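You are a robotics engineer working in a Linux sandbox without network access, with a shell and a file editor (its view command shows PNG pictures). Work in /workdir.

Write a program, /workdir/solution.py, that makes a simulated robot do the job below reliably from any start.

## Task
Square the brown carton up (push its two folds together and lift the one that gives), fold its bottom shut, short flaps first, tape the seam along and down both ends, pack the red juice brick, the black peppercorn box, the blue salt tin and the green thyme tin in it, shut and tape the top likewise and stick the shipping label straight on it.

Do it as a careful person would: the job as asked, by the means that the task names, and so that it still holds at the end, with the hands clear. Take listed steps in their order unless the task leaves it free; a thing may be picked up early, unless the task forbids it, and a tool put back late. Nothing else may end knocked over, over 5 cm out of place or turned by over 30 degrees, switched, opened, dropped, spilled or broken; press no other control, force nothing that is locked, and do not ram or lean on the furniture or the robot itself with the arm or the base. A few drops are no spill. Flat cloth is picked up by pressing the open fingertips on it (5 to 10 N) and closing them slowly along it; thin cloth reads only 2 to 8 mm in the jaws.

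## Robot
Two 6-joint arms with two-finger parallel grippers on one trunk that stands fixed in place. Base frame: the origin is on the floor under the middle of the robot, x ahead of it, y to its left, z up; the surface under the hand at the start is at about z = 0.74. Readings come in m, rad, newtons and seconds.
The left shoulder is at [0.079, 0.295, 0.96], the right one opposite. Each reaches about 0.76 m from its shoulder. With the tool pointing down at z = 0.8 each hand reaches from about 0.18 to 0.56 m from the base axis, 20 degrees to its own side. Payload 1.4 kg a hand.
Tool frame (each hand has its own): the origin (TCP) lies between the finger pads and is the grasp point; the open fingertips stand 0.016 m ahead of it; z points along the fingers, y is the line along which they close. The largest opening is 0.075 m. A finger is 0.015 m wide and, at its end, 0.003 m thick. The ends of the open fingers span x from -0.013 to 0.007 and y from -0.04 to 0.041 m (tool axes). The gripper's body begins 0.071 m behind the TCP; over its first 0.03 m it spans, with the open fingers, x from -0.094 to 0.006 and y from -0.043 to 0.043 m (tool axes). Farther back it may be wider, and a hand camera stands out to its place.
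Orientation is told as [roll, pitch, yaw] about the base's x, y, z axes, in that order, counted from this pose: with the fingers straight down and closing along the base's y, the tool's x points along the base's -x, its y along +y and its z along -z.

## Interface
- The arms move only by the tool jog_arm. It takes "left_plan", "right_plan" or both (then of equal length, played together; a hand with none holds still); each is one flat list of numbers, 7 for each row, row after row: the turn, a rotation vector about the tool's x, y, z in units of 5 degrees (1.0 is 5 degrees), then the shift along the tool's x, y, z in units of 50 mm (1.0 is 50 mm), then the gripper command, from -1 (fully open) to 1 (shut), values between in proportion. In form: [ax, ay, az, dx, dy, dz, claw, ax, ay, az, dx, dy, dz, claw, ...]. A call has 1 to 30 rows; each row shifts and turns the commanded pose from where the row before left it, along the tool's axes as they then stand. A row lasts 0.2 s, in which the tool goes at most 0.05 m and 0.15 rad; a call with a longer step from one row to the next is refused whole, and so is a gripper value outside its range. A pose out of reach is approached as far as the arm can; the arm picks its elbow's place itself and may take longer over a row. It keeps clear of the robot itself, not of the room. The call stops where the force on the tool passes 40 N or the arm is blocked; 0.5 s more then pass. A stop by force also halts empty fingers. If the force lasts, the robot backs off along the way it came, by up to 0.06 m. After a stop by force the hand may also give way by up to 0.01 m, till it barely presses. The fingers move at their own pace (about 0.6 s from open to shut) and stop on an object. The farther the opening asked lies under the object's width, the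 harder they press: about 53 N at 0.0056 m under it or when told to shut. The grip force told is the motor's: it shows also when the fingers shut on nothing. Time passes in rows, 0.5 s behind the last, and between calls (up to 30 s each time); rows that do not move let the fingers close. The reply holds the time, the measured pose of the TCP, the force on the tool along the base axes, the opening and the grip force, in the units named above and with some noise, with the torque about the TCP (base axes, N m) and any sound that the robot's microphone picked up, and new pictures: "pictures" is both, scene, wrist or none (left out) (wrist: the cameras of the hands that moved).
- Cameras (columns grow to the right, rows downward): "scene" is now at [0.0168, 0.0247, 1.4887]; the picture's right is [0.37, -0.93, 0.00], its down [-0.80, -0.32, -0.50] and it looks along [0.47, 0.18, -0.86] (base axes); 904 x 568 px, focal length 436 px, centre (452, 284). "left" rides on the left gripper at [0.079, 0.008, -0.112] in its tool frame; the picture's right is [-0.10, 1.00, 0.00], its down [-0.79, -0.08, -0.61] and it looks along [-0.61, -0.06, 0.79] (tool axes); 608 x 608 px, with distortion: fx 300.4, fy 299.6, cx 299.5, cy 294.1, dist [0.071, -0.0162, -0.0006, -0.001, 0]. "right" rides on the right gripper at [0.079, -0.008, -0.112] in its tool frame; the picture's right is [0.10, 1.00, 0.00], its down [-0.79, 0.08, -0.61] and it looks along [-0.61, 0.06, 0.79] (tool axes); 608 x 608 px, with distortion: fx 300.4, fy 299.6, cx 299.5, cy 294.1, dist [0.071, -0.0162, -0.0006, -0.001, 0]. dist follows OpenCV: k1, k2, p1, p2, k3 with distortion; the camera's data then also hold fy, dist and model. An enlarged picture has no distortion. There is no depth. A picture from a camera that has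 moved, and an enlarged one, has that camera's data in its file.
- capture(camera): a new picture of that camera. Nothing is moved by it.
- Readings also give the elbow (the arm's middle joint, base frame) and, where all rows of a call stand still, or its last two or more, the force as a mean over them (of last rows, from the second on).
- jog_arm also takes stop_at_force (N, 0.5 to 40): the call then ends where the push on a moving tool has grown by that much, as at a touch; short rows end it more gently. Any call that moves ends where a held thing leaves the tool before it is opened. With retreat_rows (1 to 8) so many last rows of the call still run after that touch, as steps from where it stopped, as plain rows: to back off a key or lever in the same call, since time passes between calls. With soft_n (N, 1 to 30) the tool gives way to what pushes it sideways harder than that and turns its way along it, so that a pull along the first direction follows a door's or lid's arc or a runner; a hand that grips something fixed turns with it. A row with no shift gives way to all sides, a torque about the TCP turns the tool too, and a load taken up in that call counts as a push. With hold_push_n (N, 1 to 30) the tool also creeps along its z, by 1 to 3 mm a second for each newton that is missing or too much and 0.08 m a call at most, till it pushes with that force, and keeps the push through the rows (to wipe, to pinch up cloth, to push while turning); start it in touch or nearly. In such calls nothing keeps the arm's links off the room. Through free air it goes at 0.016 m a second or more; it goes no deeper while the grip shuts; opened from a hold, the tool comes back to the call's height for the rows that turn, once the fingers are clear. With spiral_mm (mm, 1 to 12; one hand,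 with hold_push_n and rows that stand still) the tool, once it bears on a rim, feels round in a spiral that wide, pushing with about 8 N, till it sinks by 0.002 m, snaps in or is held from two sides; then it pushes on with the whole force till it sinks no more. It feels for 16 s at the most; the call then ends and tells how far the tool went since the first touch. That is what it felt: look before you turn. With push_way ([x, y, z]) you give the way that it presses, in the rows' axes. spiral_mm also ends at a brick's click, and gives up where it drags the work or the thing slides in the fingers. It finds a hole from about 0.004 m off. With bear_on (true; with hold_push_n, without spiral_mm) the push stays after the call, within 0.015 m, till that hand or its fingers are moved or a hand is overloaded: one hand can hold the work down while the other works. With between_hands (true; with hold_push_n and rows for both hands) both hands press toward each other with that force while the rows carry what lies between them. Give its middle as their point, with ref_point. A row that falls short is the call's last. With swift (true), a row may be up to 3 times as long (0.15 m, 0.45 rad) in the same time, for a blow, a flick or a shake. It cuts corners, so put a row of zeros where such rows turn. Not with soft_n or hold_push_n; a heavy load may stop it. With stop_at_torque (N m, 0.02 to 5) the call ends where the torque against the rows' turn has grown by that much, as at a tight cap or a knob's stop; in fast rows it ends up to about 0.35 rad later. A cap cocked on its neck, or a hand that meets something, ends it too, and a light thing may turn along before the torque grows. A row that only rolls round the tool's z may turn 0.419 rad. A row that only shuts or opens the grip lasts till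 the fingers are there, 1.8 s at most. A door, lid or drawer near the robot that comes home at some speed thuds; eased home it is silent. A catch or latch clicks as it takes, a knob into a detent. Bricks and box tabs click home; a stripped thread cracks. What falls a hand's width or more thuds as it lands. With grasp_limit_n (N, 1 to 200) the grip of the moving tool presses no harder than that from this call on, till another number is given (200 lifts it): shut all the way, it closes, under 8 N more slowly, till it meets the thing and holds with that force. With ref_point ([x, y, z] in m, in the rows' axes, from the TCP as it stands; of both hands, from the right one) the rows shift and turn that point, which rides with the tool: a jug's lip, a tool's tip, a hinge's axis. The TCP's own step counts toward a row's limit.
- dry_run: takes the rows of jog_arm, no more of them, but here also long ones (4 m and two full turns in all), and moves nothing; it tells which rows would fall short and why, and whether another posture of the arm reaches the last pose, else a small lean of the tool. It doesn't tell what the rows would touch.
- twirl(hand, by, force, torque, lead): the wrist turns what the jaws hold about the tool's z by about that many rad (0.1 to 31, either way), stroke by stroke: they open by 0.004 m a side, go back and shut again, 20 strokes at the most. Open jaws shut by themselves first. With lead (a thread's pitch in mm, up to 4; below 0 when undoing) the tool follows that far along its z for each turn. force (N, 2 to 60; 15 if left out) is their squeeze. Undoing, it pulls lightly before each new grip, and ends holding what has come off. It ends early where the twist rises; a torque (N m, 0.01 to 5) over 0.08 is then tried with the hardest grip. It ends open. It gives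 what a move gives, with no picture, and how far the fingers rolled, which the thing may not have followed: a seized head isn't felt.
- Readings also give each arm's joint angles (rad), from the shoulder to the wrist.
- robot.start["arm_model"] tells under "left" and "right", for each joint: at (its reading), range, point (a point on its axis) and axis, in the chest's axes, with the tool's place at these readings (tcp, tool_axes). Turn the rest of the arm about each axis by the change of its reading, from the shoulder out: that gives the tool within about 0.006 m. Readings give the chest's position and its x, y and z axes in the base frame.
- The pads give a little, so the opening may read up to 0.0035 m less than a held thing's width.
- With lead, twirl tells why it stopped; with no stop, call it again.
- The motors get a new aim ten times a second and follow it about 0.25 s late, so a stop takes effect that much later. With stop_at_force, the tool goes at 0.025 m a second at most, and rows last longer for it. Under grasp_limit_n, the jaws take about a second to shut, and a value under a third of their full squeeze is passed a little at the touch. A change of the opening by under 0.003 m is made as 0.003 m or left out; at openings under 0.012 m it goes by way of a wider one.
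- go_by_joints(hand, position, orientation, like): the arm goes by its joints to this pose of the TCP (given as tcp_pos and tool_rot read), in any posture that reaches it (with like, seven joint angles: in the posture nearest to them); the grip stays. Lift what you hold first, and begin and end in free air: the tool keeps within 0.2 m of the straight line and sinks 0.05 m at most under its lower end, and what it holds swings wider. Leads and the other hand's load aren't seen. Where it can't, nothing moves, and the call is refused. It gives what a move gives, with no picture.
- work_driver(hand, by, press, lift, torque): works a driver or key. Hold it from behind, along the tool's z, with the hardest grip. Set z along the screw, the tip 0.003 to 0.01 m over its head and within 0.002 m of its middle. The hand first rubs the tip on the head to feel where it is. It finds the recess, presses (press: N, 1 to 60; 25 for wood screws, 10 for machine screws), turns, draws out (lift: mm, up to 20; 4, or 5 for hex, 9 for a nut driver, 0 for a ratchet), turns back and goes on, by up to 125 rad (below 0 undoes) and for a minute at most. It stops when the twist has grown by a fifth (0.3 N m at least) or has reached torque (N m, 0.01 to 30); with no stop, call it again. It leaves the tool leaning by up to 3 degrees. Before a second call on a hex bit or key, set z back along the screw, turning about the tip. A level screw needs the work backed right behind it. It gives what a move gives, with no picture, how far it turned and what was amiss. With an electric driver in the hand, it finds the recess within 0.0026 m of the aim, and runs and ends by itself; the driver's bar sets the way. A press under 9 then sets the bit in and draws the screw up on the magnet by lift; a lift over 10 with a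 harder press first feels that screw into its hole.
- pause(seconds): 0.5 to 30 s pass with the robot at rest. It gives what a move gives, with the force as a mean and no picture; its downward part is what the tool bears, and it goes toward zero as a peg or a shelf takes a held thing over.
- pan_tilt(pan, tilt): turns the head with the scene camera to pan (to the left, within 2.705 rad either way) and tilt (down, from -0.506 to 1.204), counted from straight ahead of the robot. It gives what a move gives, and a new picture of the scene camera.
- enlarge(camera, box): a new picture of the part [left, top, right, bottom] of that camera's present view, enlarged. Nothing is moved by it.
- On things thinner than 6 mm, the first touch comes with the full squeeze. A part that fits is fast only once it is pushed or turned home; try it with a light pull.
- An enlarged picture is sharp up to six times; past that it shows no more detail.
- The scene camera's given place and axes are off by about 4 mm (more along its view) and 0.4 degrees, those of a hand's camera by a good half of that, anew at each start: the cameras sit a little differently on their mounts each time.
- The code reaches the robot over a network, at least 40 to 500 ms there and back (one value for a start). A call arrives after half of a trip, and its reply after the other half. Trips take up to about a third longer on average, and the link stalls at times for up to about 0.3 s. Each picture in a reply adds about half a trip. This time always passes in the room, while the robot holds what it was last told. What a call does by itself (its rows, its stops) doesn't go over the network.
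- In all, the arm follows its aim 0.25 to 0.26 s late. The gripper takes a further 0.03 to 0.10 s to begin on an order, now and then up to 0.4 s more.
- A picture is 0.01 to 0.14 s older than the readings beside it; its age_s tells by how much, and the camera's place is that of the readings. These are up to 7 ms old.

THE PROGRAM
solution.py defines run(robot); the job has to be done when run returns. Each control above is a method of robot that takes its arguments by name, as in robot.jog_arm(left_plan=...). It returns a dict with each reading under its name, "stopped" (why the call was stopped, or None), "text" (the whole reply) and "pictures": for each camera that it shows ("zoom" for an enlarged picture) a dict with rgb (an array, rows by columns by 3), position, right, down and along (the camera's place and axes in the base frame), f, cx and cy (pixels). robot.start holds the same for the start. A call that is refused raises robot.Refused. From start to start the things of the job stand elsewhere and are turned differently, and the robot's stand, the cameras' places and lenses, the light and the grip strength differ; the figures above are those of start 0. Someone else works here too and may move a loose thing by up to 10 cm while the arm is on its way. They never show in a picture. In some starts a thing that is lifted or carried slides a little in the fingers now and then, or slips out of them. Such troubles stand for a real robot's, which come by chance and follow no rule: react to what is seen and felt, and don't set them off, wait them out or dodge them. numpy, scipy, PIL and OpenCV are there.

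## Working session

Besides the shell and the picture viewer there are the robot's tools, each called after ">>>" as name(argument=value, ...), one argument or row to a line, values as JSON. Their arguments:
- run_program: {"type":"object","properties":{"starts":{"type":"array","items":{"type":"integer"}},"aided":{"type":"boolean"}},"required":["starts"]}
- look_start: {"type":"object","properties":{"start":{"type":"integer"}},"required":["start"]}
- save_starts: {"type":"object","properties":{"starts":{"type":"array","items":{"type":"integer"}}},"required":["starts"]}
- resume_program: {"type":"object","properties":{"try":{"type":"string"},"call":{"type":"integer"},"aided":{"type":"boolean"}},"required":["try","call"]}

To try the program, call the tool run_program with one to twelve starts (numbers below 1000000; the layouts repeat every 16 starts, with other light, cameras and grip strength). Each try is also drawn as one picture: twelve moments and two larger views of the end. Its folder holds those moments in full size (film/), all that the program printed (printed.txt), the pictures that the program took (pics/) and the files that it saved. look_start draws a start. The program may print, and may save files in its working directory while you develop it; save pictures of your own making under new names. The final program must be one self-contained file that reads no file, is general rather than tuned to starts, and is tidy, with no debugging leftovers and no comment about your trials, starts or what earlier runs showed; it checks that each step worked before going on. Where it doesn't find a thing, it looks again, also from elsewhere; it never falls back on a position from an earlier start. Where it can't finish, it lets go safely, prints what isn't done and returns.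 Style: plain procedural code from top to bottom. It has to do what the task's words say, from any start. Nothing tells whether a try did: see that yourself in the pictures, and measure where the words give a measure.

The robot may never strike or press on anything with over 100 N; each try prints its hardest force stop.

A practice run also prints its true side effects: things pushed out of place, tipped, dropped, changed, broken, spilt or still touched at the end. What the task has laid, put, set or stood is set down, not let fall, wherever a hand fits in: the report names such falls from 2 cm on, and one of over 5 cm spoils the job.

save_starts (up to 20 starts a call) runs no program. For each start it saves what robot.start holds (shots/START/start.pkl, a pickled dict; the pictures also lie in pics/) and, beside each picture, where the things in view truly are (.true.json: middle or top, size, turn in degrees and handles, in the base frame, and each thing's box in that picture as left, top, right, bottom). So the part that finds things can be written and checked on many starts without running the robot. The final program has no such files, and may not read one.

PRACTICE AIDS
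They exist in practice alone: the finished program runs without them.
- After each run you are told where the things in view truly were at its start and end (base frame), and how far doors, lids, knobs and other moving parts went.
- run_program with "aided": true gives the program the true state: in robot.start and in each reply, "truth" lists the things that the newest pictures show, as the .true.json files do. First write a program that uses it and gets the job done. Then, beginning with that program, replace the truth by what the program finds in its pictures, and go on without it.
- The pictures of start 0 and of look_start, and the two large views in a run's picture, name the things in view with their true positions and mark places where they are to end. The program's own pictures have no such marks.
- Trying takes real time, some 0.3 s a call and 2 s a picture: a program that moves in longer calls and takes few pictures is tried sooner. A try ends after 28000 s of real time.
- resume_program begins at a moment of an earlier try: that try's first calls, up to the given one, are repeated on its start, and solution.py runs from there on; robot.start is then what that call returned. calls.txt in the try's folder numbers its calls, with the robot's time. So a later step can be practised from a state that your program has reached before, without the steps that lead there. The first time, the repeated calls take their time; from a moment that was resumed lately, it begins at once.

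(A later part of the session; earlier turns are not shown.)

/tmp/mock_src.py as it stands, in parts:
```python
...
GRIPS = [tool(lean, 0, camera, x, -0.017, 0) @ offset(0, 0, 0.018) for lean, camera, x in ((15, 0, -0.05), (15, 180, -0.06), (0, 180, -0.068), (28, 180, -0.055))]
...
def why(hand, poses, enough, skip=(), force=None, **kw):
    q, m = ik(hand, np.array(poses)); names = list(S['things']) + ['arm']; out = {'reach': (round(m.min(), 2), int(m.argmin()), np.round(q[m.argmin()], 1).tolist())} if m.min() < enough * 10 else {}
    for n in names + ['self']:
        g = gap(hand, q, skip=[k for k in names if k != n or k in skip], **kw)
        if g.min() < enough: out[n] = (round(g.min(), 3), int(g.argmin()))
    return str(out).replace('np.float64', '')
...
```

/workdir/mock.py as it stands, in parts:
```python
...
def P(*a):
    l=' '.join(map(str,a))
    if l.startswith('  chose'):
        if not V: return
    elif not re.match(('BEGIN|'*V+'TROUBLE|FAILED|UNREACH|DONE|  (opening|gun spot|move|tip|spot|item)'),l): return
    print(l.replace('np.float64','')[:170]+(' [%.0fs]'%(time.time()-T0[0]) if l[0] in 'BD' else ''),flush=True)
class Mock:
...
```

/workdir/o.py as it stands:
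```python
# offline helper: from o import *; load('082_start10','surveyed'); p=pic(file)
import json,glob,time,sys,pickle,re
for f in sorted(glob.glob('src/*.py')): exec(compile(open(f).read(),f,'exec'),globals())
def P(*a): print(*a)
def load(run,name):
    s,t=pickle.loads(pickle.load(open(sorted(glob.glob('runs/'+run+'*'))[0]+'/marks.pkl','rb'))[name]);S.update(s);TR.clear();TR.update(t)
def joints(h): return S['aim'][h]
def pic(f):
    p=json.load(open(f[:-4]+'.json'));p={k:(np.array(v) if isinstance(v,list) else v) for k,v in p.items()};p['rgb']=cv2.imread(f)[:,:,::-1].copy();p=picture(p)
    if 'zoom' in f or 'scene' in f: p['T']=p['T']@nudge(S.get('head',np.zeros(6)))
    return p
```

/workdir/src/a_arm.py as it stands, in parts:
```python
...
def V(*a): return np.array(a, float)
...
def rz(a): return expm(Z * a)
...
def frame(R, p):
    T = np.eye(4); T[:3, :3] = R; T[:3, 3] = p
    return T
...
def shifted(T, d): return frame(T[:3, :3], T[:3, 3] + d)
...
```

>>> run_program(
  starts=[16,17,20,21,30],
  aided=true,
)

```text
start 16: the program ran to its end; ended at 1082 s after 646 calls; force stops 2, the hardest at 40 N; side effects: kit carton left top is still touched; kc pepper is still touched; picture: runs/092_start16/film.png
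truly, at the start (base frame, m): brown carton middle [0.449, -0.025, 0.742], turned -124.0 degrees; red juice brick middle [0.367, 0.168, 0.758], turned -97.0 degrees; brown carton inside top [0.41, 0.001, 0.818], turned -124.0 degrees; black peppercorn box middle [0.488, 0.368, 0.755], turned 29.0 degrees; blue salt tin middle [0.378, 0.344, 0.76], turned 135.0 degrees; green thyme tin middle [0.45, 0.18, 0.759], turned -50.0 degrees; shipping label middle [0.592, 0.208, 0.815], turned -95.0 degrees; brown carton back bottom flap middle [0.289, -0.098, 0.751], turned to 0.0 degrees (shut 90.0, open 0.0); brown carton right bottom flap middle [0.276, -0.125, 0.744], turned to -0.0 degrees (shut 90.0, open 0.0); brown carton front bottom flap middle [0.373, 0.026, 0.742], turned to 0.0 degrees (shut 90.0, open 0.0); brown carton left bottom flap middle [0.394, 0.049, 0.748], turned to 0.0 degrees (shut 90.0, open 0.0); brown carton back wall middle [0.365, -0.149, 0.751], turned to 178.0 degrees (shut 90.0, open 0.0); brown carton left wall middle [0.466, 0.0, 0.748], turned to 2.0 degrees (shut 90.0, open 0.0); brown carton back top flap middle [0.441, -0.2, 0.751], turned to 0.0 degrees (shut 90.0, open 0.0); brown carton front top flap middle [0.525, -0.076, 0.742], turned to 0.0 degrees (shut 90.0, open 0.0); brown carton left top flap middle [0.538, -0.049, 0.748], turned to 0.0 degrees (shut 90.0, open 0.0)
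truly, at the end (base frame, m): brown carton middle [0.423, 0.03, 0.795], turned -13.0 degrees; red juice brick middle [0.369, -0.003, 0.765], turned 157.0 degrees; black peppercorn box middle [0.352, -0.072, 0.766], turned -2.0 degrees; blue salt tin middle [0.378, 0.344, 0.76], turned 135.0 degrees; green thyme tin middle [0.467, 0.251, 0.759], turned -81.0 degrees; shipping label middle [0.592, 0.208, 0.815], turned -95.0 degrees; brown carton back wall middle [0.389, -0.12, 0.795], turned to 90.2 degrees (shut 90.0, open 0.0); brown carton left bottom flap middle [0.339, -0.029, 0.745], turned to 89.7 degrees (shut 90.0, open 0.0); brown carton left wall middle [0.302, -0.021, 0.795], turned to 89.8 degrees (shut 90.0, open 0.0); brown carton back bottom flap middle [0.398, -0.083, 0.742], turned to 90.0 degrees (shut 90.0, open 0.0); brown carton front bottom flap middle [0.415, -0.007, 0.742], turned to 90.0 degrees (shut 90.0, open 0.0); brown carton back top flap middle [0.389, -0.12, 0.886], turned to -0.8 degrees (shut 90.0, open 0.0); brown carton left top flap middle [0.266, -0.013, 0.855], turned to -72.8 degrees (shut 90.0, open 0.0); brown carton right bottom flap middle [0.473, -0.06, 0.745], turned to 89.7 degrees (shut 90.0, open 0.0); brown carton right wall middle [0.51, -0.069, 0.795], turned to 89.8 degrees (shut 90.0, open 0.0); brown carton front top flap middle [0.429, 0.057, 0.875], turned to -46.1 degrees (shut 90.0, open 0.0)
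truly, parts that move: brown carton back bottom flap turns from 90 (shut) to 0 (open) degrees: 0 at the start, -88.6 to 90.3 on the way, 90 at the end; brown carton right bottom flap turns from 90 (shut) to 0 (open) degrees: -0 at the start, -0.1 to 102.5 on the way, 89.7 at the end; brown carton front bottom flap turns from 90 (shut) to 0 (open) degrees: 0 at the start, -4.6 to 90.3 on the way, 90 at the end; brown carton left bottom flap turns from 90 (shut) to 0 (open) degrees: 0 at the start, -15.3 to 104.2 on the way, 89.7 at the end; brown carton back wall turns from 90 (shut) to 0 (open) degrees: 178 at the start, 45 to 178 on the way, 90.2 at the end; brown carton left wall turns from 90 (shut) to 0 (open) degrees: 2 at the start, 2 to 135 on the way, 89.8 at the end; brown carton back top flap turns from 90 (shut) to 0 (open) degrees: 0 at the start, -2.3 to 3.3 on the way, -0.8 at the end; brown carton front top flap turns from 90 (shut) to 0 (open) degrees: 0 at the start, -91.9 to 2.1 on the way, -46.1 at the end
Stopped, as no free way for the left hand. Not done: packing, folding the top, taping the top, sticking the label on, putting the gun back.

start 17: the program ran to its end; ended at 774 s after 523 calls; force stops 2, the hardest at 40 N; side effects: none; picture: runs/092_start17/film.png
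truly, at the start (base frame, m): brown carton middle [0.413, 0.04, 0.742], turned -105.0 degrees; red juice brick middle [0.348, 0.387, 0.758], turned 56.0 degrees; brown carton inside top [0.368, 0.053, 0.818], turned -105.0 degrees; black peppercorn box middle [0.453, 0.229, 0.755], turned -18.0 degrees; blue salt tin middle [0.536, 0.399, 0.76], turned -25.0 degrees; green thyme tin middle [0.343, 0.261, 0.759], turned 39.0 degrees; shipping label middle [0.557, 0.246, 0.815], turned -96.0 degrees; brown carton back bottom flap middle [0.286, -0.081, 0.751], turned to 0.0 degrees (shut 90.0, open 0.0); brown carton front bottom flap middle [0.325, 0.064, 0.742], turned to 0.0 degrees (shut 90.0, open 0.0); brown carton left bottom flap middle [0.337, 0.092, 0.748], turned to 0.0 degrees (shut 90.0, open 0.0); brown carton back wall middle [0.375, -0.104, 0.751], turned to 178.0 degrees (shut 90.0, open 0.0); brown carton left wall middle [0.421, 0.07, 0.748], turned to 2.0 degrees (shut 90.0, open 0.0); brown carton back top flap middle [0.463, -0.128, 0.751], turned to 0.0 degrees (shut 90.0, open 0.0); brown carton front top flap middle [0.502, 0.017, 0.742], turned to 0.0 degrees (shut 90.0, open 0.0); brown carton left top flap middle [0.506, 0.047, 0.748], turned to 0.0 degrees (shut 90.0, open 0.0); label feeder middle [0.583, 0.244, 0.777], turned -96.0 degrees
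truly, at the end (base frame, m): brown carton middle [0.375, -0.146, 0.869], turned -23.0 degrees; red juice brick middle [0.348, 0.387, 0.758], turned 56.0 degrees; brown carton inside top [0.405, -0.076, 0.916], turned -23.0 degrees; black peppercorn box middle [0.453, 0.229, 0.755], turned -18.0 degrees; blue salt tin middle [0.536, 0.399, 0.76], turned -25.0 degrees; green thyme tin middle [0.343, 0.261, 0.759], turned 39.0 degrees; shipping label middle [0.557, 0.246, 0.815], turned -96.0 degrees; brown carton front bottom flap middle [0.38, -0.133, 0.958], turned to 21.9 degrees (shut 90.0, open 0.0); red tape gun middle [0.265, -0.432, 0.769], turned 26.0 degrees; brown carton right bottom flap middle [0.468, -0.103, 0.922], turned to 84.1 degrees (shut 90.0, open 0.0); brown carton left bottom flap middle [0.341, -0.049, 0.922], turned to 84.1 degrees (shut 90.0, open 0.0); purple shallot pot middle [0.3, -0.52, 0.76], turned 90.0 degrees; brown carton back bottom flap middle [0.428, -0.021, 0.956], turned to 28.1 degrees (shut 90.0, open 0.0); blue thyme pot middle [0.375, -0.52, 0.76], turned 90.0 degrees; brown carton right wall middle [0.503, -0.117, 0.869], turned to 89.9 degrees (shut 90.0, open 0.0)
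truly, parts that move: brown carton back bottom flap turns from 90 (shut) to 0 (open) degrees: 0 at the start, -89.5 to 83.7 on the way, 28.1 at the end; brown carton front bottom flap turns from 90 (shut) to 0 (open) degrees: 0 at the start, -2.2 to 44 on the way, 21.9 at the end; brown carton left bottom flap turns from 90 (shut) to 0 (open) degrees: 0 at the start, -0.3 to 100.1 on the way, 84.1 at the end; brown carton back wall turns from 90 (shut) to 0 (open) degrees: 178 at the start, 45 to 178 on the way, 90.1 at the end; brown carton left wall turns from 90 (shut) to 0 (open) degrees: 2 at the start, 2 to 135 on the way, 89.9 at the end; brown carton back top flap turns from 90 (shut) to 0 (open) degrees: 0 at the start, -1.5 to 1.5 on the way, 0 at the end; brown carton front top flap turns from 90 (shut) to 0 (open) degrees: 0 at the start, 0 to 3.1 on the way, 0.7 at the end; brown carton left top flap turns from 90 (shut) to 0 (open) degrees: 0 at the start, -1 to 0.1 on the way, 0.1 at the end
Stopped, as out of reach. Not done: folding the bottom, taping the bottom, turning the carton over, packing, folding the top, taping the top, sticking the label on, putting the gun back.

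start 20: the program ran to its end; ended at 866 s after 618 calls; force stops 0; side effects: none; picture: runs/092_start20/film.png
truly, at the start (base frame, m): brown carton middle [0.459, 0.059, 0.742], turned -111.0 degrees; red juice brick middle [0.337, 0.388, 0.758], turned 155.0 degrees; brown carton inside top [0.415, 0.075, 0.818], turned -111.0 degrees; black peppercorn box middle [0.408, 0.307, 0.755], turned 179.0 degrees; blue salt tin middle [0.515, 0.23, 0.76], turned -92.0 degrees; green thyme tin middle [0.543, 0.374, 0.759], turned 81.0 degrees; shipping label middle [0.619, 0.225, 0.815], turned -108.0 degrees; brown carton back bottom flap middle [0.32, -0.049, 0.751], turned to 0.0 degrees (shut 90.0, open 0.0); brown carton back wall middle [0.406, -0.081, 0.751], turned to 178.0 degrees (shut 90.0, open 0.0); brown carton front bottom flap middle [0.374, 0.091, 0.742], turned to 0.0 degrees (shut 90.0, open 0.0); brown carton left bottom flap middle [0.389, 0.118, 0.748], turned to 0.0 degrees (shut 90.0, open 0.0); brown carton left wall middle [0.47, 0.087, 0.748], turned to 2.0 degrees (shut 90.0, open 0.0); brown carton back top flap middle [0.491, -0.114, 0.751], turned to 0.0 degrees (shut 90.0, open 0.0); brown carton front top flap middle [0.545, 0.026, 0.742], turned to 0.0 degrees (shut 90.0, open 0.0); brown carton left top flap middle [0.552, 0.055, 0.748], turned to 0.0 degrees (shut 90.0, open 0.0); red tape gun middle [0.481, -0.293, 0.769], turned 13.0 degrees
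truly, at the end (base frame, m): brown carton middle [0.216, -0.204, 0.862], turned -84.0 degrees; red juice brick middle [0.337, 0.388, 0.758], turned 155.0 degrees; brown carton inside top [0.29, -0.195, 0.913], turned -84.0 degrees; black peppercorn box middle [0.408, 0.308, 0.755], turned -180.0 degrees; blue salt tin middle [0.518, 0.232, 0.76], turned -93.0 degrees; green thyme tin middle [0.543, 0.374, 0.759], turned 81.0 degrees; shipping label middle [0.619, 0.225, 0.815], turned -108.0 degrees; brown carton right bottom flap middle [0.298, -0.263, 0.915], turned to 89.9 degrees (shut 90.0, open 0.0); brown carton right wall middle [0.304, -0.301, 0.866], turned to 89.7 degrees (shut 90.0, open 0.0); brown carton back bottom flap middle [0.328, -0.191, 0.921], turned to 90.2 degrees (shut 90.0, open 0.0); brown carton front bottom flap middle [0.251, -0.199, 0.917], turned to 90.2 degrees (shut 90.0, open 0.0); brown carton left bottom flap middle [0.282, -0.127, 0.915], turned to 89.9 degrees (shut 90.0, open 0.0); brown carton back wall middle [0.369, -0.187, 0.869], turned to 90.3 degrees (shut 90.0, open 0.0); red tape gun middle [0.311, -0.428, 0.769], turned 33.0 degrees; brown carton left wall middle [0.28, -0.089, 0.865], turned to 89.7 degrees (shut 90.0, open 0.0); purple shallot pot middle [0.35, -0.52, 0.76], turned 90.0 degrees
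truly, parts that move: brown carton back bottom flap turns from 90 (shut) to 0 (open) degrees: 0 at the start, -88.5 to 90.3 on the way, 90.2 at the end; brown carton back wall turns from 90 (shut) to 0 (open) degrees: 178 at the start, 45 to 178 on the way, 90.3 at the end; brown carton front bottom flap turns from 90 (shut) to 0 (open) degrees: 0 at the start, -2.4 to 90.3 on the way, 90.2 at the end; brown carton left bottom flap turns from 90 (shut) to 0 (open) degrees: 0 at the start, -6.8 to 103.8 on the way, 89.9 at the end; brown carton left wall turns from 90 (shut) to 0 (open) degrees: 2 at the start, 2 to 135 on the way, 89.7 at the end; brown carton back top flap turns from 90 (shut) to 0 (open) degrees: 0 at the start, -1.2 to 3.4 on the way, -0.8 at the end; brown carton front top flap turns from 90 (shut) to 0 (open) degrees: 0 at the start, -1.4 to 3.2 on the way, 1.1 at the end; brown carton left top flap turns from 90 (shut) to 0 (open) degrees: 0 at the start, -2.5 to 0 on the way, -1.1 at the end
Stopped, as the hands cannot reach that. Not done: taping the bottom, turning the carton over, packing, folding the top, taping the top, sticking the label on, putting the gun back.

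start 21: the program ran to its end; ended at 857 s after 562 calls; force stops 0; side effects: none; picture: runs/092_start21/film.png
truly, at the start (base frame, m): brown carton middle [0.355, 0.0, 0.742], turned -90.0 degrees; red juice brick middle [0.269, 0.156, 0.758], turned -179.0 degrees; brown carton inside top [0.308, 0.0, 0.818], turned -90.0 degrees; black peppercorn box middle [0.411, 0.278, 0.755], turned 103.0 degrees; blue salt tin middle [0.408, 0.142, 0.76], turned 12.0 degrees; green thyme tin middle [0.258, 0.366, 0.759], turned -17.0 degrees; shipping label middle [0.5, 0.2, 0.815], turned -90.0 degrees; brown carton front bottom flap middle [0.264, 0.0, 0.742], turned to 0.0 degrees (shut 90.0, open 0.0); brown carton left bottom flap middle [0.268, 0.03, 0.748], turned to 0.0 degrees (shut 90.0, open 0.0); brown carton back bottom flap middle [0.264, -0.15, 0.751], turned to 0.0 degrees (shut 90.0, open 0.0); brown carton left wall middle [0.355, 0.03, 0.748], turned to 2.0 degrees (shut 90.0, open 0.0); brown carton back wall middle [0.355, -0.15, 0.751], turned to 178.0 degrees (shut 90.0, open 0.0); brown carton left top flap middle [0.442, 0.03, 0.748], turned to 0.0 degrees (shut 90.0, open 0.0); brown carton front top flap middle [0.446, 0.0, 0.742], turned to 0.0 degrees (shut 90.0, open 0.0); brown carton back top flap middle [0.446, -0.15, 0.751], turned to 0.0 degrees (shut 90.0, open 0.0); label feeder middle [0.526, 0.2, 0.777], turned -90.0 degrees
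truly, at the end (base frame, m): brown carton middle [0.383, -0.125, 0.869], turned -20.0 degrees; red juice brick middle [0.269, 0.156, 0.758], turned -179.0 degrees; brown carton inside top [0.409, -0.052, 0.916], turned -20.0 degrees; black peppercorn box middle [0.411, 0.278, 0.755], turned 103.0 degrees; blue salt tin middle [0.408, 0.142, 0.76], turned 12.0 degrees; green thyme tin middle [0.258, 0.366, 0.759], turned -17.0 degrees; shipping label middle [0.5, 0.2, 0.815], turned -90.0 degrees; brown carton front bottom flap middle [0.392, -0.099, 0.949], turned to 45.7 degrees (shut 90.0, open 0.0); brown carton back bottom flap middle [0.425, -0.008, 0.946], turned to 50.8 degrees (shut 90.0, open 0.0); brown carton left bottom flap middle [0.344, -0.029, 0.92], turned to 86.8 degrees (shut 90.0, open 0.0); red tape gun middle [0.169, -0.476, 0.769], turned 1.0 degrees; brown carton right bottom flap middle [0.474, -0.075, 0.92], turned to 87.1 degrees (shut 90.0, open 0.0); brown carton back wall middle [0.435, 0.02, 0.869], turned to 90.3 degrees (shut 90.0, open 0.0); brown carton left wall middle [0.309, -0.016, 0.869], turned to 89.7 degrees (shut 90.0, open 0.0); blue thyme pot middle [0.325, -0.57, 0.76], turned 90.0 degrees; purple shallot pot middle [0.25, -0.57, 0.76], turned 90.0 degrees
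truly, parts that move: brown carton front bottom flap turns from 90 (shut) to 0 (open) degrees: 0 at the start, -1.6 to 90.3 on the way, 45.7 at the end; brown carton left bottom flap turns from 90 (shut) to 0 (open) degrees: 0 at the start, -0.2 to 104.8 on the way, 86.8 at the end; brown carton back bottom flap turns from 90 (shut) to 0 (open) degrees: 0 at the start, -88.3 to 90.3 on the way, 50.8 at the end; brown carton left wall turns from 90 (shut) to 0 (open) degrees: 2 at the start, 2 to 135 on the way, 89.7 at the end; brown carton back wall turns from 90 (shut) to 0 (open) degrees: 178 at the start, 45 to 178 on the way, 90.3 at the end; brown carton left top flap turns from 90 (shut) to 0 (open) degrees: 0 at the start, -0.8 to 0.1 on the way, 0 at the end; brown carton front top flap turns from 90 (shut) to 0 (open) degrees: 0 at the start, -0.7 to 9.5 on the way, 1.4 at the end; brown carton back top flap turns from 90 (shut) to 0 (open) degrees: 0 at the start, -3.4 to 2 on the way, 0.5 at the end
Stopped, as out of reach. Not done: taping the bottom, turning the carton over, packing, folding the top, taping the top, sticking the label on, putting the gun back.

start 30: the program ran to its end; ended at 1078 s after 581 calls; force stops 1, the hardest at 40 N; side effects: none; picture: runs/092_start30/film.png
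truly, at the start (base frame, m): brown carton middle [0.507, 0.003, 0.742], turned -91.0 degrees; red juice brick middle [0.378, 0.316, 0.758], turned 0.0 degrees; brown carton inside top [0.46, 0.004, 0.818], turned -91.0 degrees; black peppercorn box middle [0.57, 0.316, 0.755], turned -2.0 degrees; blue salt tin middle [0.445, 0.172, 0.76], turned -84.0 degrees; green thyme tin middle [0.563, 0.22, 0.759], turned -60.0 degrees; shipping label middle [0.651, 0.18, 0.815], turned -87.0 degrees; brown carton front bottom flap middle [0.416, 0.005, 0.742], turned to 0.0 degrees (shut 90.0, open 0.0); brown carton back bottom flap middle [0.414, -0.145, 0.751], turned to 0.0 degrees (shut 90.0, open 0.0); brown carton left bottom flap middle [0.42, 0.035, 0.748], turned to 0.0 degrees (shut 90.0, open 0.0); brown carton right bottom flap middle [0.418, -0.176, 0.744], turned to -0.0 degrees (shut 90.0, open 0.0); brown carton left wall middle [0.508, 0.034, 0.748], turned to 2.0 degrees (shut 90.0, open 0.0); brown carton back wall middle [0.506, -0.146, 0.751], turned to 178.0 degrees (shut 90.0, open 0.0); brown carton left top flap middle [0.595, 0.033, 0.748], turned to 0.0 degrees (shut 90.0, open 0.0); label feeder middle [0.677, 0.182, 0.777], turned -87.0 degrees; brown carton front top flap middle [0.599, 0.002, 0.742], turned to 0.0 degrees (shut 90.0, open 0.0)
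truly, at the end (base frame, m): brown carton middle [0.398, -0.135, 0.795], turned 161.0 degrees; red juice brick middle [0.384, -0.016, 0.765], turned -27.0 degrees; brown carton inside top [0.424, -0.063, 0.748], turned 161.0 degrees; black peppercorn box middle [0.371, -0.084, 0.762], turned -13.0 degrees; blue salt tin middle [0.445, 0.172, 0.76], turned -84.0 degrees; green thyme tin middle [0.563, 0.22, 0.759], turned -60.0 degrees; shipping label middle [0.651, 0.18, 0.815], turned -87.0 degrees; brown carton front top flap middle [0.398, -0.135, 0.886], turned to 1.0 degrees (shut 90.0, open 0.0); red tape gun middle [0.355, -0.475, 0.769], turned 12.0 degrees; brown carton back top flap middle [0.458, 0.036, 0.874], turned to -47.0 degrees (shut 90.0, open 0.0); brown carton right top flap middle [0.297, -0.019, 0.871], turned to -46.1 degrees (shut 90.0, open 0.0); brown carton left top flap middle [0.524, -0.098, 0.882], turned to 1.0 degrees (shut 90.0, open 0.0); purple shallot pot middle [0.4, -0.57, 0.76], turned 90.0 degrees
truly, parts that move: brown carton front bottom flap turns from 90 (shut) to 0 (open) degrees: 0 at the start, -4.6 to 90.3 on the way, 90 at the end; brown carton back bottom flap turns from 90 (shut) to 0 (open) degrees: 0 at the start, -87.7 to 90.3 on the way, 90 at the end; brown carton left bottom flap turns from 90 (shut) to 0 (open) degrees: 0 at the start, 0 to 99.3 on the way, 89.7 at the end; brown carton right bottom flap turns from 90 (shut) to 0 (open) degrees: -0 at the start, -0.1 to 98.5 on the way, 89.7 at the end; brown carton left wall turns from 90 (shut) to 0 (open) degrees: 2 at the start, 2 to 135 on the way, 89.9 at the end; brown carton back wall turns from 90 (shut) to 0 (open) degrees: 178 at the start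, 45 to 178 on the way, 90.1 at the end; brown carton left top flap turns from 90 (shut) to 0 (open) degrees: 0 at the start, -4.1 to 1.1 on the way, 1 at the end; brown carton front top flap turns from 90 (shut) to 0 (open) degrees: 0 at the start, -0.2 to 7.7 on the way, 1 at the end
Stopped, as the blue salt tin is not where it was. Not done: packing, folding the top, taping the top, sticking the label on, putting the gun back.
```

```bash
cd /workdir; for s in 16 17 20 21 30; do echo -n "== $s "; sed -n '/BEGIN squaring/,/MARK creased0/p' runs/092_start$s/log.txt | grep "== measured\|T lead 1[45]\|TROUBLE\|BEGIN" | grep -o "skew [0-9.]*\|lead 1[45][0-9] [0-9]\|TROUBLE.\{0,40\}\|BEGIN ...." | sed 's/lead 1[45]. //' | tr '\n' ' '; echo; done; for s in 16 17 20 21 30; do echo "== $s"; sed -n '/MARK creased0/,$p' runs/092_start$s/log.txt | grep -n "TROUBLE\|BEGIN\|UNREACH\|  move" | sed 's/; the commanded.*//; s/(the readings.*//; s/  */ /g' | cut -c1-110 | tr '\n' '|' | cut -c1-900; echo; done
```

```text
== 16 BEGIN squa skew 1.7 skew 1.8 skew 1.8 0 2 4 6 8 TROUBLE the walls do not give TROUBLE stopped in row 2 (right hand): the forc skew 86.4 skew 84.5 0 2 4 6 8 TROUBLE the walls do not give TROUBLE stopped in row 2 (right hand): the forc skew 91.3 BEGIN stan TROUBLE the flap is not in the hand skew 78.3 skew 80.4 BEGIN fold skew 85.5 skew 84.7 
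== 17 BEGIN squa skew 2.0 skew 2.0 TROUBLE stopped in row 8 (right hand): the arm  skew 2.0 skew 2.0 0 2 4 6 8 TROUBLE the walls do not give TROUBLE stopped in row 2 (right hand): the forc skew 87.4 skew 86.5 0 2 4 6 8 TROUBLE the walls do not give TROUBLE stopped in row 2 (right hand): the forc skew 85.8 TROUBLE the walls do not give skew 89.0 BEGIN stan skew 86.0 BEGIN fold skew 87.4 skew 86.4 
== 20 BEGIN squa skew 1.7 skew 1.9 0 2 4 6 8 TROUBLE the walls do not give skew 88.8 skew 88.3 TROUBLE out of reach TROUBLE out of reach TROUBLE out of reach skew 90.6 BEGIN stan skew 86.3 BEGIN fold skew 86.2 skew 85.6 
== 21 BEGIN squa skew 2.0 skew 2.0 TROUBLE the flap is not in the hand skew 2.0 TROUBLE the flap is not in the hand skew 2.0 0 2 4 6 8 TROUBLE the walls do not give skew 90.7 BEGIN stan skew 85.9 BEGIN fold skew 87.2 skew 86.9 
== 30 BEGIN squa skew 2.3 skew 2.1 0 2 4 6 8 TROUBLE the walls do not give TROUBLE stopped in row 2 (right hand): the forc skew 90.3 BEGIN stan skew 87.2 BEGIN fold skew 86.5 skew 85.1 
== 16
141:BEGIN taping the bottom 444 692|312:BEGIN turning the carton over 522 819|378: move left [ 0.415 -0.045 0.801] 167 0.49|397:BEGIN packing 559 918|556:TROUBLE the black peppercorn box does not get to the bottom|558:TROUBLE route [-0.85 0.79 1.54 0.53 0.1 -0.75] [ 0.1 0.5 1.82 0.38 0.23 -0.3 ] [-0.0115 0.0116] {'table': |559:TROUBLE no free way for the left hand|560:TROUBLE route [-0.85 0.79 1.54 0.53 0.1 -0.75] [ 0.15 -0.55 1.5 1.25 0. 0. ] [-0.0115 0.0508] {'table': ((|561:TROUBLE no free way for the left hand|563:TROUBLE route [-0.85 0.79 1.54 0.53 0.1 -0.75] [ 0.1 0.5 1.82 0.38 0.23 -0.3 ] [-0.0115 0.0116] {'table': |564:TROUBLE no free way for the left hand|565:TROUBLE route [-0.85 0.79 1.54 0.53 0.1 -0.75] [ 0.15 -0.55 1.5 1.25 0. 0. ] [-0.0115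 0.0508] {'table': ((|566:TROUBLE no free way for the left hand|

== 17
92:TROUBLE out of reach|136:TROUBLE out of reach|165: move left [ 0.415 -0.065 0.869] 157 0.9|206:TROUBLE out of reach|251:TROUBLE out of reach|270:TROUBLE out of reach|

== 20
141:BEGIN taping the bottom 366 506|297:TROUBLE out of reach|334: move left [ 0.415 -0.005 0.869] 157 -0.22|340:TROUBLE the flap is not in the hand|358: move left [ 0.415 -0.005 0.869] 157 -0.22|364:TROUBLE the flap is not in the hand|382: move left [ 0.415 -0.005 0.869] 157 -0.22|388:TROUBLE the flap is not in the hand|397:TROUBLE the flap is not in the hand|518:TROUBLE out of reach|535:TROUBLE out of reach|561: move left [ 0.415 -0.005 0.869] 157 -0.22|567:TROUBLE the flap is not in the hand|594: move right [ 0.415 -0.005 0.869] 157 -0.66|600:TROUBLE the flap is not in the hand|618: move left [ 0.415 -0.005 0.869] 157 -0.65|624:TROUBLE the flap is not in the hand|633:TROUBLE the flap is not in the hand|637:TROUBLE the hands cannot reach that|653: move left [ 0.415 -0.005 0.869] 157 -0.29|659:TROUBLE the flap is not in the hand|677: move left [ 0.415 -0.005 0.869] 157 -0.68|683:TROUBLE 

== 21
77: move left [ 0.415 -0.045 0.869] 162 1.0|83:TROUBLE the flap is not in the hand|101: move left [ 0.415 -0.045 0.869] 162 1.0|107:TROUBLE the flap is not in the hand|125: move left [ 0.415 -0.045 0.869] 162 1.0|131:TROUBLE the flap is not in the hand|140:TROUBLE the flap is not in the hand|216: move left [ 0.415 -0.045 0.869] 162 0.9|306:BEGIN taping the bottom 491 746|323:TROUBLE out of reach|360:TROUBLE out of reach|393:TROUBLE out of reach|429:TROUBLE out of reach|449:TROUBLE out of reach|

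== 30
141:BEGIN taping the bottom 322 562|291:UNREACHABLE left [-0.482 0.7754 0.768 1.5853 -0.3335 -1.6186] -0.05026636192178979|307:BEGIN turning the carton over 398 702|373: move right [ 0.43 -0.085 0.8 ] -23 0.76|392:BEGIN packing 435 801|401:TROUBLE route [ 0.15 -0.55 1.5 1.25 0. 0. ] [-0.61 0.92 0.69 1.21 -0.26 -0.23] [0.0502 0.0082] {'reach': (|402:TROUBLE no free way for the left hand|422:TROUBLE route [ 0.15 -0.75 1.5 1.25 0. 0. ] [-0.61 0.9 0.75 1.18 -0.25 -0.25] [0.0614 0.0077] {'reach': ((|423:TROUBLE no free way for the left hand|616:TROUBLE the hand does not get down on the blue salt tin|639:TROUBLE the blue salt tin is not where it was|660:TROUBLE the blue salt tin is not where it was|667:TROUBLE the blue salt tin is not where it was|
```

```bash
cd /workdir; for s in 17 20 21; do grep -h "out of reach, appr" runs/092_start$s/log.txt | head -3 | sed 's/approached as far as the arm can//; s/  */ /g' | cut -c1-250; done; echo; grep -h -B7 -m1 "TROUBLE stopped in row 8" runs/092_start17/log.txt | sed 's/  */ /g' | cut -c1-200 | head -5; echo;  sed -n '/BEGIN squaring/,/TROUBLE/p' runs/092_start21/log.txt | grep -A1 "T slide\|T edge\|T flap\|error" | grep -v "^--\|^#" | sed 's/.*\] r \[/r [/; s/  */ /g; s/(\[.*, 0)//' | tr '\n' ' ' | cut -c1-1200; grep -m1 -A30 "opening spot" runs/092_start21/log.txt | grep "chose right \[-\?1" | tail -1
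```

```text
#442 t=672.0 l p=[ 0.3183 -0.0966 0.973 ] F=[-0. 0.4 -2.2] o=0.0194 left hand out of reach, : row 1 (row 1: the arm can't take that pose from this posture; short by 0.0 m and 0.07 rad)
#461 t=697.0 l p=[ 0.3145 -0.0969 0.9723] F=[ 1.1 -0.1 -2.6] o=0.0194 left hand out of reach, : row 1 (row 1: the arm can't take that pose from this posture; short by 0.0 m and 0.07 rad)
#494 t=739.4 l p=[ 0.3238 -0.0919 0.9761] F=[ 1.2 -0.3 -3.1] o=0.0194 left hand out of reach, : row 1 (row 1: the arm can't take that pose from this posture; short by 0.0 m and 0.087 rad)
#244 t=324.8 l p=[0.3182 0.1403 0.7624] F=[-53.2 117.4 101.5] o=0.0000 left hand out of reach, : row 2 (row 2: the arm would meet the robot's body; short by 0.006 m and 0.0 rad)
#248 t=328.6 l p=[0.3153 0.1419 0.761 ] F=[-44.4 99.2 86.9] o=0.0120 left hand out of reach, : row 1 (row 1: the arm would meet the robot's body; short by 0.011 m and 0.0 rad)
#250 t=330.9 l p=[0.3149 0.1417 0.7607] F=[-10.6 24.6 21.8] o=0.0120 left hand out of reach, : row 1 (row 1: the arm would meet the robot's body; short by 0.014 m and 0.0 rad)
#500 t=763.7 r p=[ 0.1243 -0.4926 0.7913] F=[ 31.3 -9.2 -60.6] o=0.0549 right hand out of reach, : row 1 (row 1: the arm would meet the robot's body; short by 0.01 m and 0.0 rad)
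#518 t=790.1 r p=[ 0.1246 -0.4932 0.7914] F=[ 31.5 -9.4 -60.9] o=0.0549 right hand out of reach, : row 1 (row 1: the arm would meet the robot's body; short by 0.01 m and 0.0 rad)
#533 t=814.2 r p=[ 0.1235 -0.4936 0.7955] F=[ 5.3 -1.4 -9.3] o=0.0549 right hand out of reach, : row 4 (row 4: the arm would meet the robot's body; short by 0.004 m and 0.0 rad)

#153 t=225.3 l p=[ 0.4498 -0.1353 0.7994] F=[-1. 0.3 2.7] o=0.0400
#154 t=227.7 l p=[ 0.268 -0.0412 0.853 ] F=[-0.9 -0.4 2.5] o=0.0000
 T pinched ([0.444, -0.043, 0.757], -69.0, 5) bbf:-33 lw:4 rw:4
 l [-0.178 0.046 0.113] [-1. -0.2 2.5] r [-0.077 -0.193 0.06 ] [ 1.9 1.7 -1.9]
#155 t=230.4 r p=[ 0.4354 -0.2581 0.808 ] F=[-10.7 -2.2 -1.2] o=0.0029 stopped in row 8 (right hand): the arm was blocked; the commanded pose is now the measured one

 T slide -0.0005   r [-0.129 -0.19 0.016] [0.5 0.5 0.1]  T slide -0.0005   r [-0.119 -0.191 0.015] [ 0.8 0.6 -0.3]  T slide -0.0005   r [-0.111 -0.19 0.013] [ 4.3 2.2 -1.3]  T edge   r [-0.111 -0.192 0.013] [ 3.6 0.3 -1.6]  error [ 0.003 -0. -0.0035]  T flap  bbf:-5 r [-0.107 -0.193 0.025] [-0.3 -2. 4.8]  T flap  bbf:-13 r [-0.106 -0.192 0.037] [-0.7 -1.7 7.4]  T flap   r [-0.09 -0.189 0.064] [-1. -0.3 -0.1]  T flap   r [-0.089 -0.189 0.063] [-2. -1.9 2.8]  T flap   r [-0.096 -0.192 0.053] [-1. -0.5 1.3] 
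  chose right [1, 36, 114, 42] 0.015 {}
```

```bash
cd /workdir; sed -n '/MARK creased0/,$p' runs/092_start21/log.txt > /tmp/a; sed -n '66,84p' /tmp/a | grep -v "^   (\|^      " | sed 's/np.float64//g; s/  */ /g' | cut -c1-190 | tail -12; echo; sed -n '/MARK creased0/,$p' runs/092_start30/log.txt > /tmp/a; sed -n '596,642p' /tmp/a | grep -v "^   T\|^      \|^#\|shares" | sed 's/np.float64//g; s/  */ /g' | cut -c1-150; sed -n '612,615p' /tmp/a | cut -c1-100; echo; sed -n '/MARK creased0/,$p' runs/092_start16/log.txt | sed -n '535,557p' | grep -v "^      " | sed 's/np.float64//g; s/  */ /g' | cut -c1-130 | sed -n '1,4p;14,22p'
```

```text
 chose left [-1, 45, 0, 1] 0.012 {}
 chose right [-1, -15, 0.05, 1] -1.0288 {'reach': ((-0.29), 0, [1.2, 1.0, 1.8, -1.8, -1.4, -1.8]), 'plate': ((-0.009), 10), 'carton': ((0.005), 8)}
 chose left [-1, 45, 0, 1] 0.012 {}
 chose right [1, 75, 0.05, -1] 0.012 {}
 move left [ 0.415 -0.045 0.869] 162 1.0
#371 t=575.8 l p=[0.363 0.0824 0.9628] F=[ 0.1 -2.2 0.2] o=0.0455
#372 t=577.5 l p=[0.3737 0.0385 0.9427] F=[ 1.2 -2.5 -0.3] o=0.0455
#373 t=578.5 l p=[0.3784 0.0366 0.9439] F=[ 1.3 -2.3 -0.4] o=0.0455
#374 t=579.4 l p=[0.3801 0.0367 0.9434] F=[ 0.9 -1.3 -0.1] o=0.0455
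#375 t=580.7 l p=[0.3822 0.0363 0.9457] F=[ 0.1 -0.6 -0.5] o=0.0000
TROUBLE the flap is not in the hand
#376 t=581.6 l p=[0.3824 0.0367 0.9457] F=[ 0.1 -0.2 -0.3] o=0.0119

STEP <lambda> 549 1024
 at blue 0.79 [0.443 0.172 0.76 ] 17 err [-2 0 0] 0
 search 0.37 price 0.06
 chose left [0] 0.008 {}
 chose left [0] 0.008 {}
 chose left [0] 0.008 {}
 chose left [0] 0.008 {}
 chose left [0] 0.008 {}
 chose left [0] 0.008 {}
 chose left [0] 0.008 {}
 chose left [(12.0), 0, 10, 0] 0.0037 {'reach': ((0.05), 3, [-0.8, 1.2, 0.5, 1.2, 0.4, -0.5]), 'carton': ((0.004), 3), 'packed': ((0.01), 4)}
 chose left [0] 0.008 {}
 at blue 0.77 [0.444 0.173 0.76 ] 51 err [-1 1 0] 0
TROUBLE the hand does not get down on the blue salt tin
 chose left [1, 0] -0.0047 {'carton': ((-0.005), 0)}
 == measured 0.81 front wall err [-2. 2. 5.] K [ 0.421 -0.061 0.8 ] long axis -19.2 skew 89.6 [[84, 90, 86, 87], [10, 4, -43, -46]]
STEP <lambda> 563 1046
 at blue 0.77 [0.443 0.172 0.76 ] 46 err [-2 0 0] 0
 search 0.37 price 0.06
 chose left [280] 0.008 {}
 chose left [200] 0.008 {}
 chose left [200] 0.008 {}
 chose left [200] 0.008 {}
 chose left [0] 0.008 {}
 chose left [200] 0.008 {}
 chose left [200] 0.008 {}
 chose left [(12.0), 0, 10, 0] 0.0037 {'reach': ((0.05), 3, [-0.8, 1.2, 0.5, 1.2, 0.4, -0.5]), 'carton': ((0.004), 3), 'packed': ((0.01), 4)}
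 chose left [200] 0.008 {}
 at blue 0.56 [0.445 0.174 0.76 ] 48 err [0 2 0] 0
TROUBLE the blue salt tin is not where it was
#554 t=1034.5 l p=[0.441  0.1745 0.7991] F=[ 0.2  0.2 -0.6] o=0.0742
#555 t=1036.3 l p=[0.4468 0.1679 0.7761] F=[ 2.6  1.3 -7.7] o=0.0742
#556 t=1037.3 l p=[0.4472 0.1683 0.7705] F=[ 3.   2.1 -9.4] o=0.0742
#557 t=1038.4 l p=[0.4466 0.1682 0.7687] F=[ 2.8  2.4 -8.7] o=0.0742

 chose left [0] -0.0035 {'table': ((-0.003), 1)}
 chose left [(-12.0), 12, 10, 0] -0.005 {'carton': ((-0.005), 4), 'packed': ((0.005), 4)}
 chose left [0] -0.0035 {'table': ((-0.003), 1)}
#629 t=1026.2 l p=[0.4937 0.3692 0.8356] F=[ 1.4 0.7 -2.8] o=0.0660
#639 t=1042.7 l p=[ 0.3824 -0.0362 0.9045] F=[ 0.1 -0.1 -1.4] o=0.0430
#640 t=1043.6 l p=[ 0.385 -0.0393 0.8998] F=[-0.2 -0. -1.2] o=0.0430
#641 t=1045.7 l p=[ 0.3558 -0.0622 0.8091] F=[-0.2 -0.1 0.9] o=0.0430
#642 t=1046.7 l p=[ 0.3531 -0.0613 0.8087] F=[-0.4 0.3 2. ] o=0.0430
#643 t=1047.6 l p=[ 0.3533 -0.062 0.8103] F=[-0.6 0.6 2.5] o=0.0430
#644 t=1049.5 l p=[ 0.3578 -0.068 0.7801] F=[ 1.1 -1.8 -6.1] o=0.0430
 T black peppercorn box ([0.423, 0.03, 0.795], -13.0, 90) bbf:90 fbf:90 ftf:-46 lbf:90 ltf:-72 rbf:90 rw:90
TROUBLE the black peppercorn box does not get to the bottom
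#645 t=1050.9 r p=[ 0.3202 -0.378 1.1393] F=[ 0. -0. -0.] o=0.0416
```

```bash
cd /workdir; grep -n "^#43[6-9]\|^#44[0-3]" runs/092_start17/log.txt | cut -c1-110; grep -B32 "^#442" runs/092_start17/log.txt | grep chose | sed 's/np.float64//g' | cut -c1-170; sed -n '/MARK creased0/,$p' runs/092_start21/log.txt | sed -n '1,66p' | grep "measured\|T over\|STEP\|T held" | sed 's/  */ /g' | cut -c1-170;  sed -n '/MARK creased0/,$p' runs/092_start21/log.txt | sed -n '1,66p' | grep -A1 measured | tail -1; cat > t14.py <<'EOF'
from o import *
load('092_start21','s5');G=frame(rz(1*D),V(0.169,-0.476,0.769));T=G@GRIPS[0]
for T in (shifted(T,0.04*Z),shifted(T,0.02*Z),T): print(T[:3,3],why('right',[T],0.06,skip=['gun','arm']))
load('092_start20','s2')
for l in open('runs/092_start20/log.txt').read().split('#244')[0].split('\n')[-45:]:
    if 'chose left' in l: print(l[:150])
EOF
python t14.py | sed 's/np.float64//g' | tail -8
```

```text
805:#436 t=662.6 l p=[ 0.3112 -0.1137  0.9778] F=[ 0.1 -0.6 -0.8] o=0.0025
806:#437 t=664.5 l p=[ 0.3131 -0.1072  0.9736] F=[-2.3 -0.2 -6.9] o=0.0025
809:#438 t=665.7 l p=[ 0.3169 -0.0999  0.9704] F=[-2.1  0.1 -6.5] o=0.0025
812:#439 t=666.9 l p=[ 0.3206 -0.0894  0.9664] F=[-1.7 -0.9 -7.5] o=0.0029
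815:#440 t=668.1 l p=[ 0.3242 -0.0846  0.9599] F=[-2.2  1.4 -6.3] o=0.0025
818:#441 t=670.1 l p=[ 0.3169 -0.0966  0.9721] F=[ 0.   0.3 -2.2] o=0.0025
819:#442 t=672.0 l p=[ 0.3183 -0.0966  0.973 ] F=[-0.   0.4 -2.2] o=0.0194 left hand out of reach, approached 
  chose left [-45, 0.07, 90] 0.0096 {'carton': ((0.01), 5)}
  chose right [-60, 0, -90] -0.0078 {'reach': ((0.05), 5, [1.0, 0.6, 1.7, 1.5, -1.2, -1.8]), 'carton': ((-0.008), 4)}
STEP placed_step 339 524
 T held ([0.385, -0.124, 0.869], -21.0, 90) bbf:-51 lbf:103 lw:88 rbf:102 rw:88
 T over ([0.363, -0.171, 0.869], -26.0, 90) bbf:5 lbf:62 lw:90 rbf:62 rw:90
 == measured 0.64 front wall err [-3. -0. -0.] K [ 0.393 -0.104 0.869] long axis 153.6 skew 90.3 [[3, 43, -63, 44], [5, 0, 0, 1]]
   T  ([0.363, -0.173, 0.869], -25.0, 90) bbf:5 lbf:62 lw:90 rbf:62 rw:90
[ 0.124  -0.4938  0.7716] {'reach': ((0.4), 0, [-1.7, 0.1, 2.6, 0.4, 0.2, 1.4]), 'table': ((0.029), 0), 'plate': ((0.039), 0)}
[ 0.124  -0.4938  0.7516] {'reach': ((0.39), 0, [-1.7, 0.2, 2.7, 0.3, 0.2, 1.4]), 'table': ((0.009), 0), 'plate': ((0.039), 0)}
  chose left [-0.1, 20, -60, 180] 0.02 {}
  chose left [-0.098, -0.064, 42, -24, 90] 0.008 {}
  chose left [45, -90, -90, -0.03] 0.008 {}
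  chose left [-0.1, 20, -60, 180] 0.02 {}
  chose left [-0.098, -0.064, 42, -24, 90] 0.008 {}
  chose left [45, -90, -90, -0.03] 0.008 {}
```

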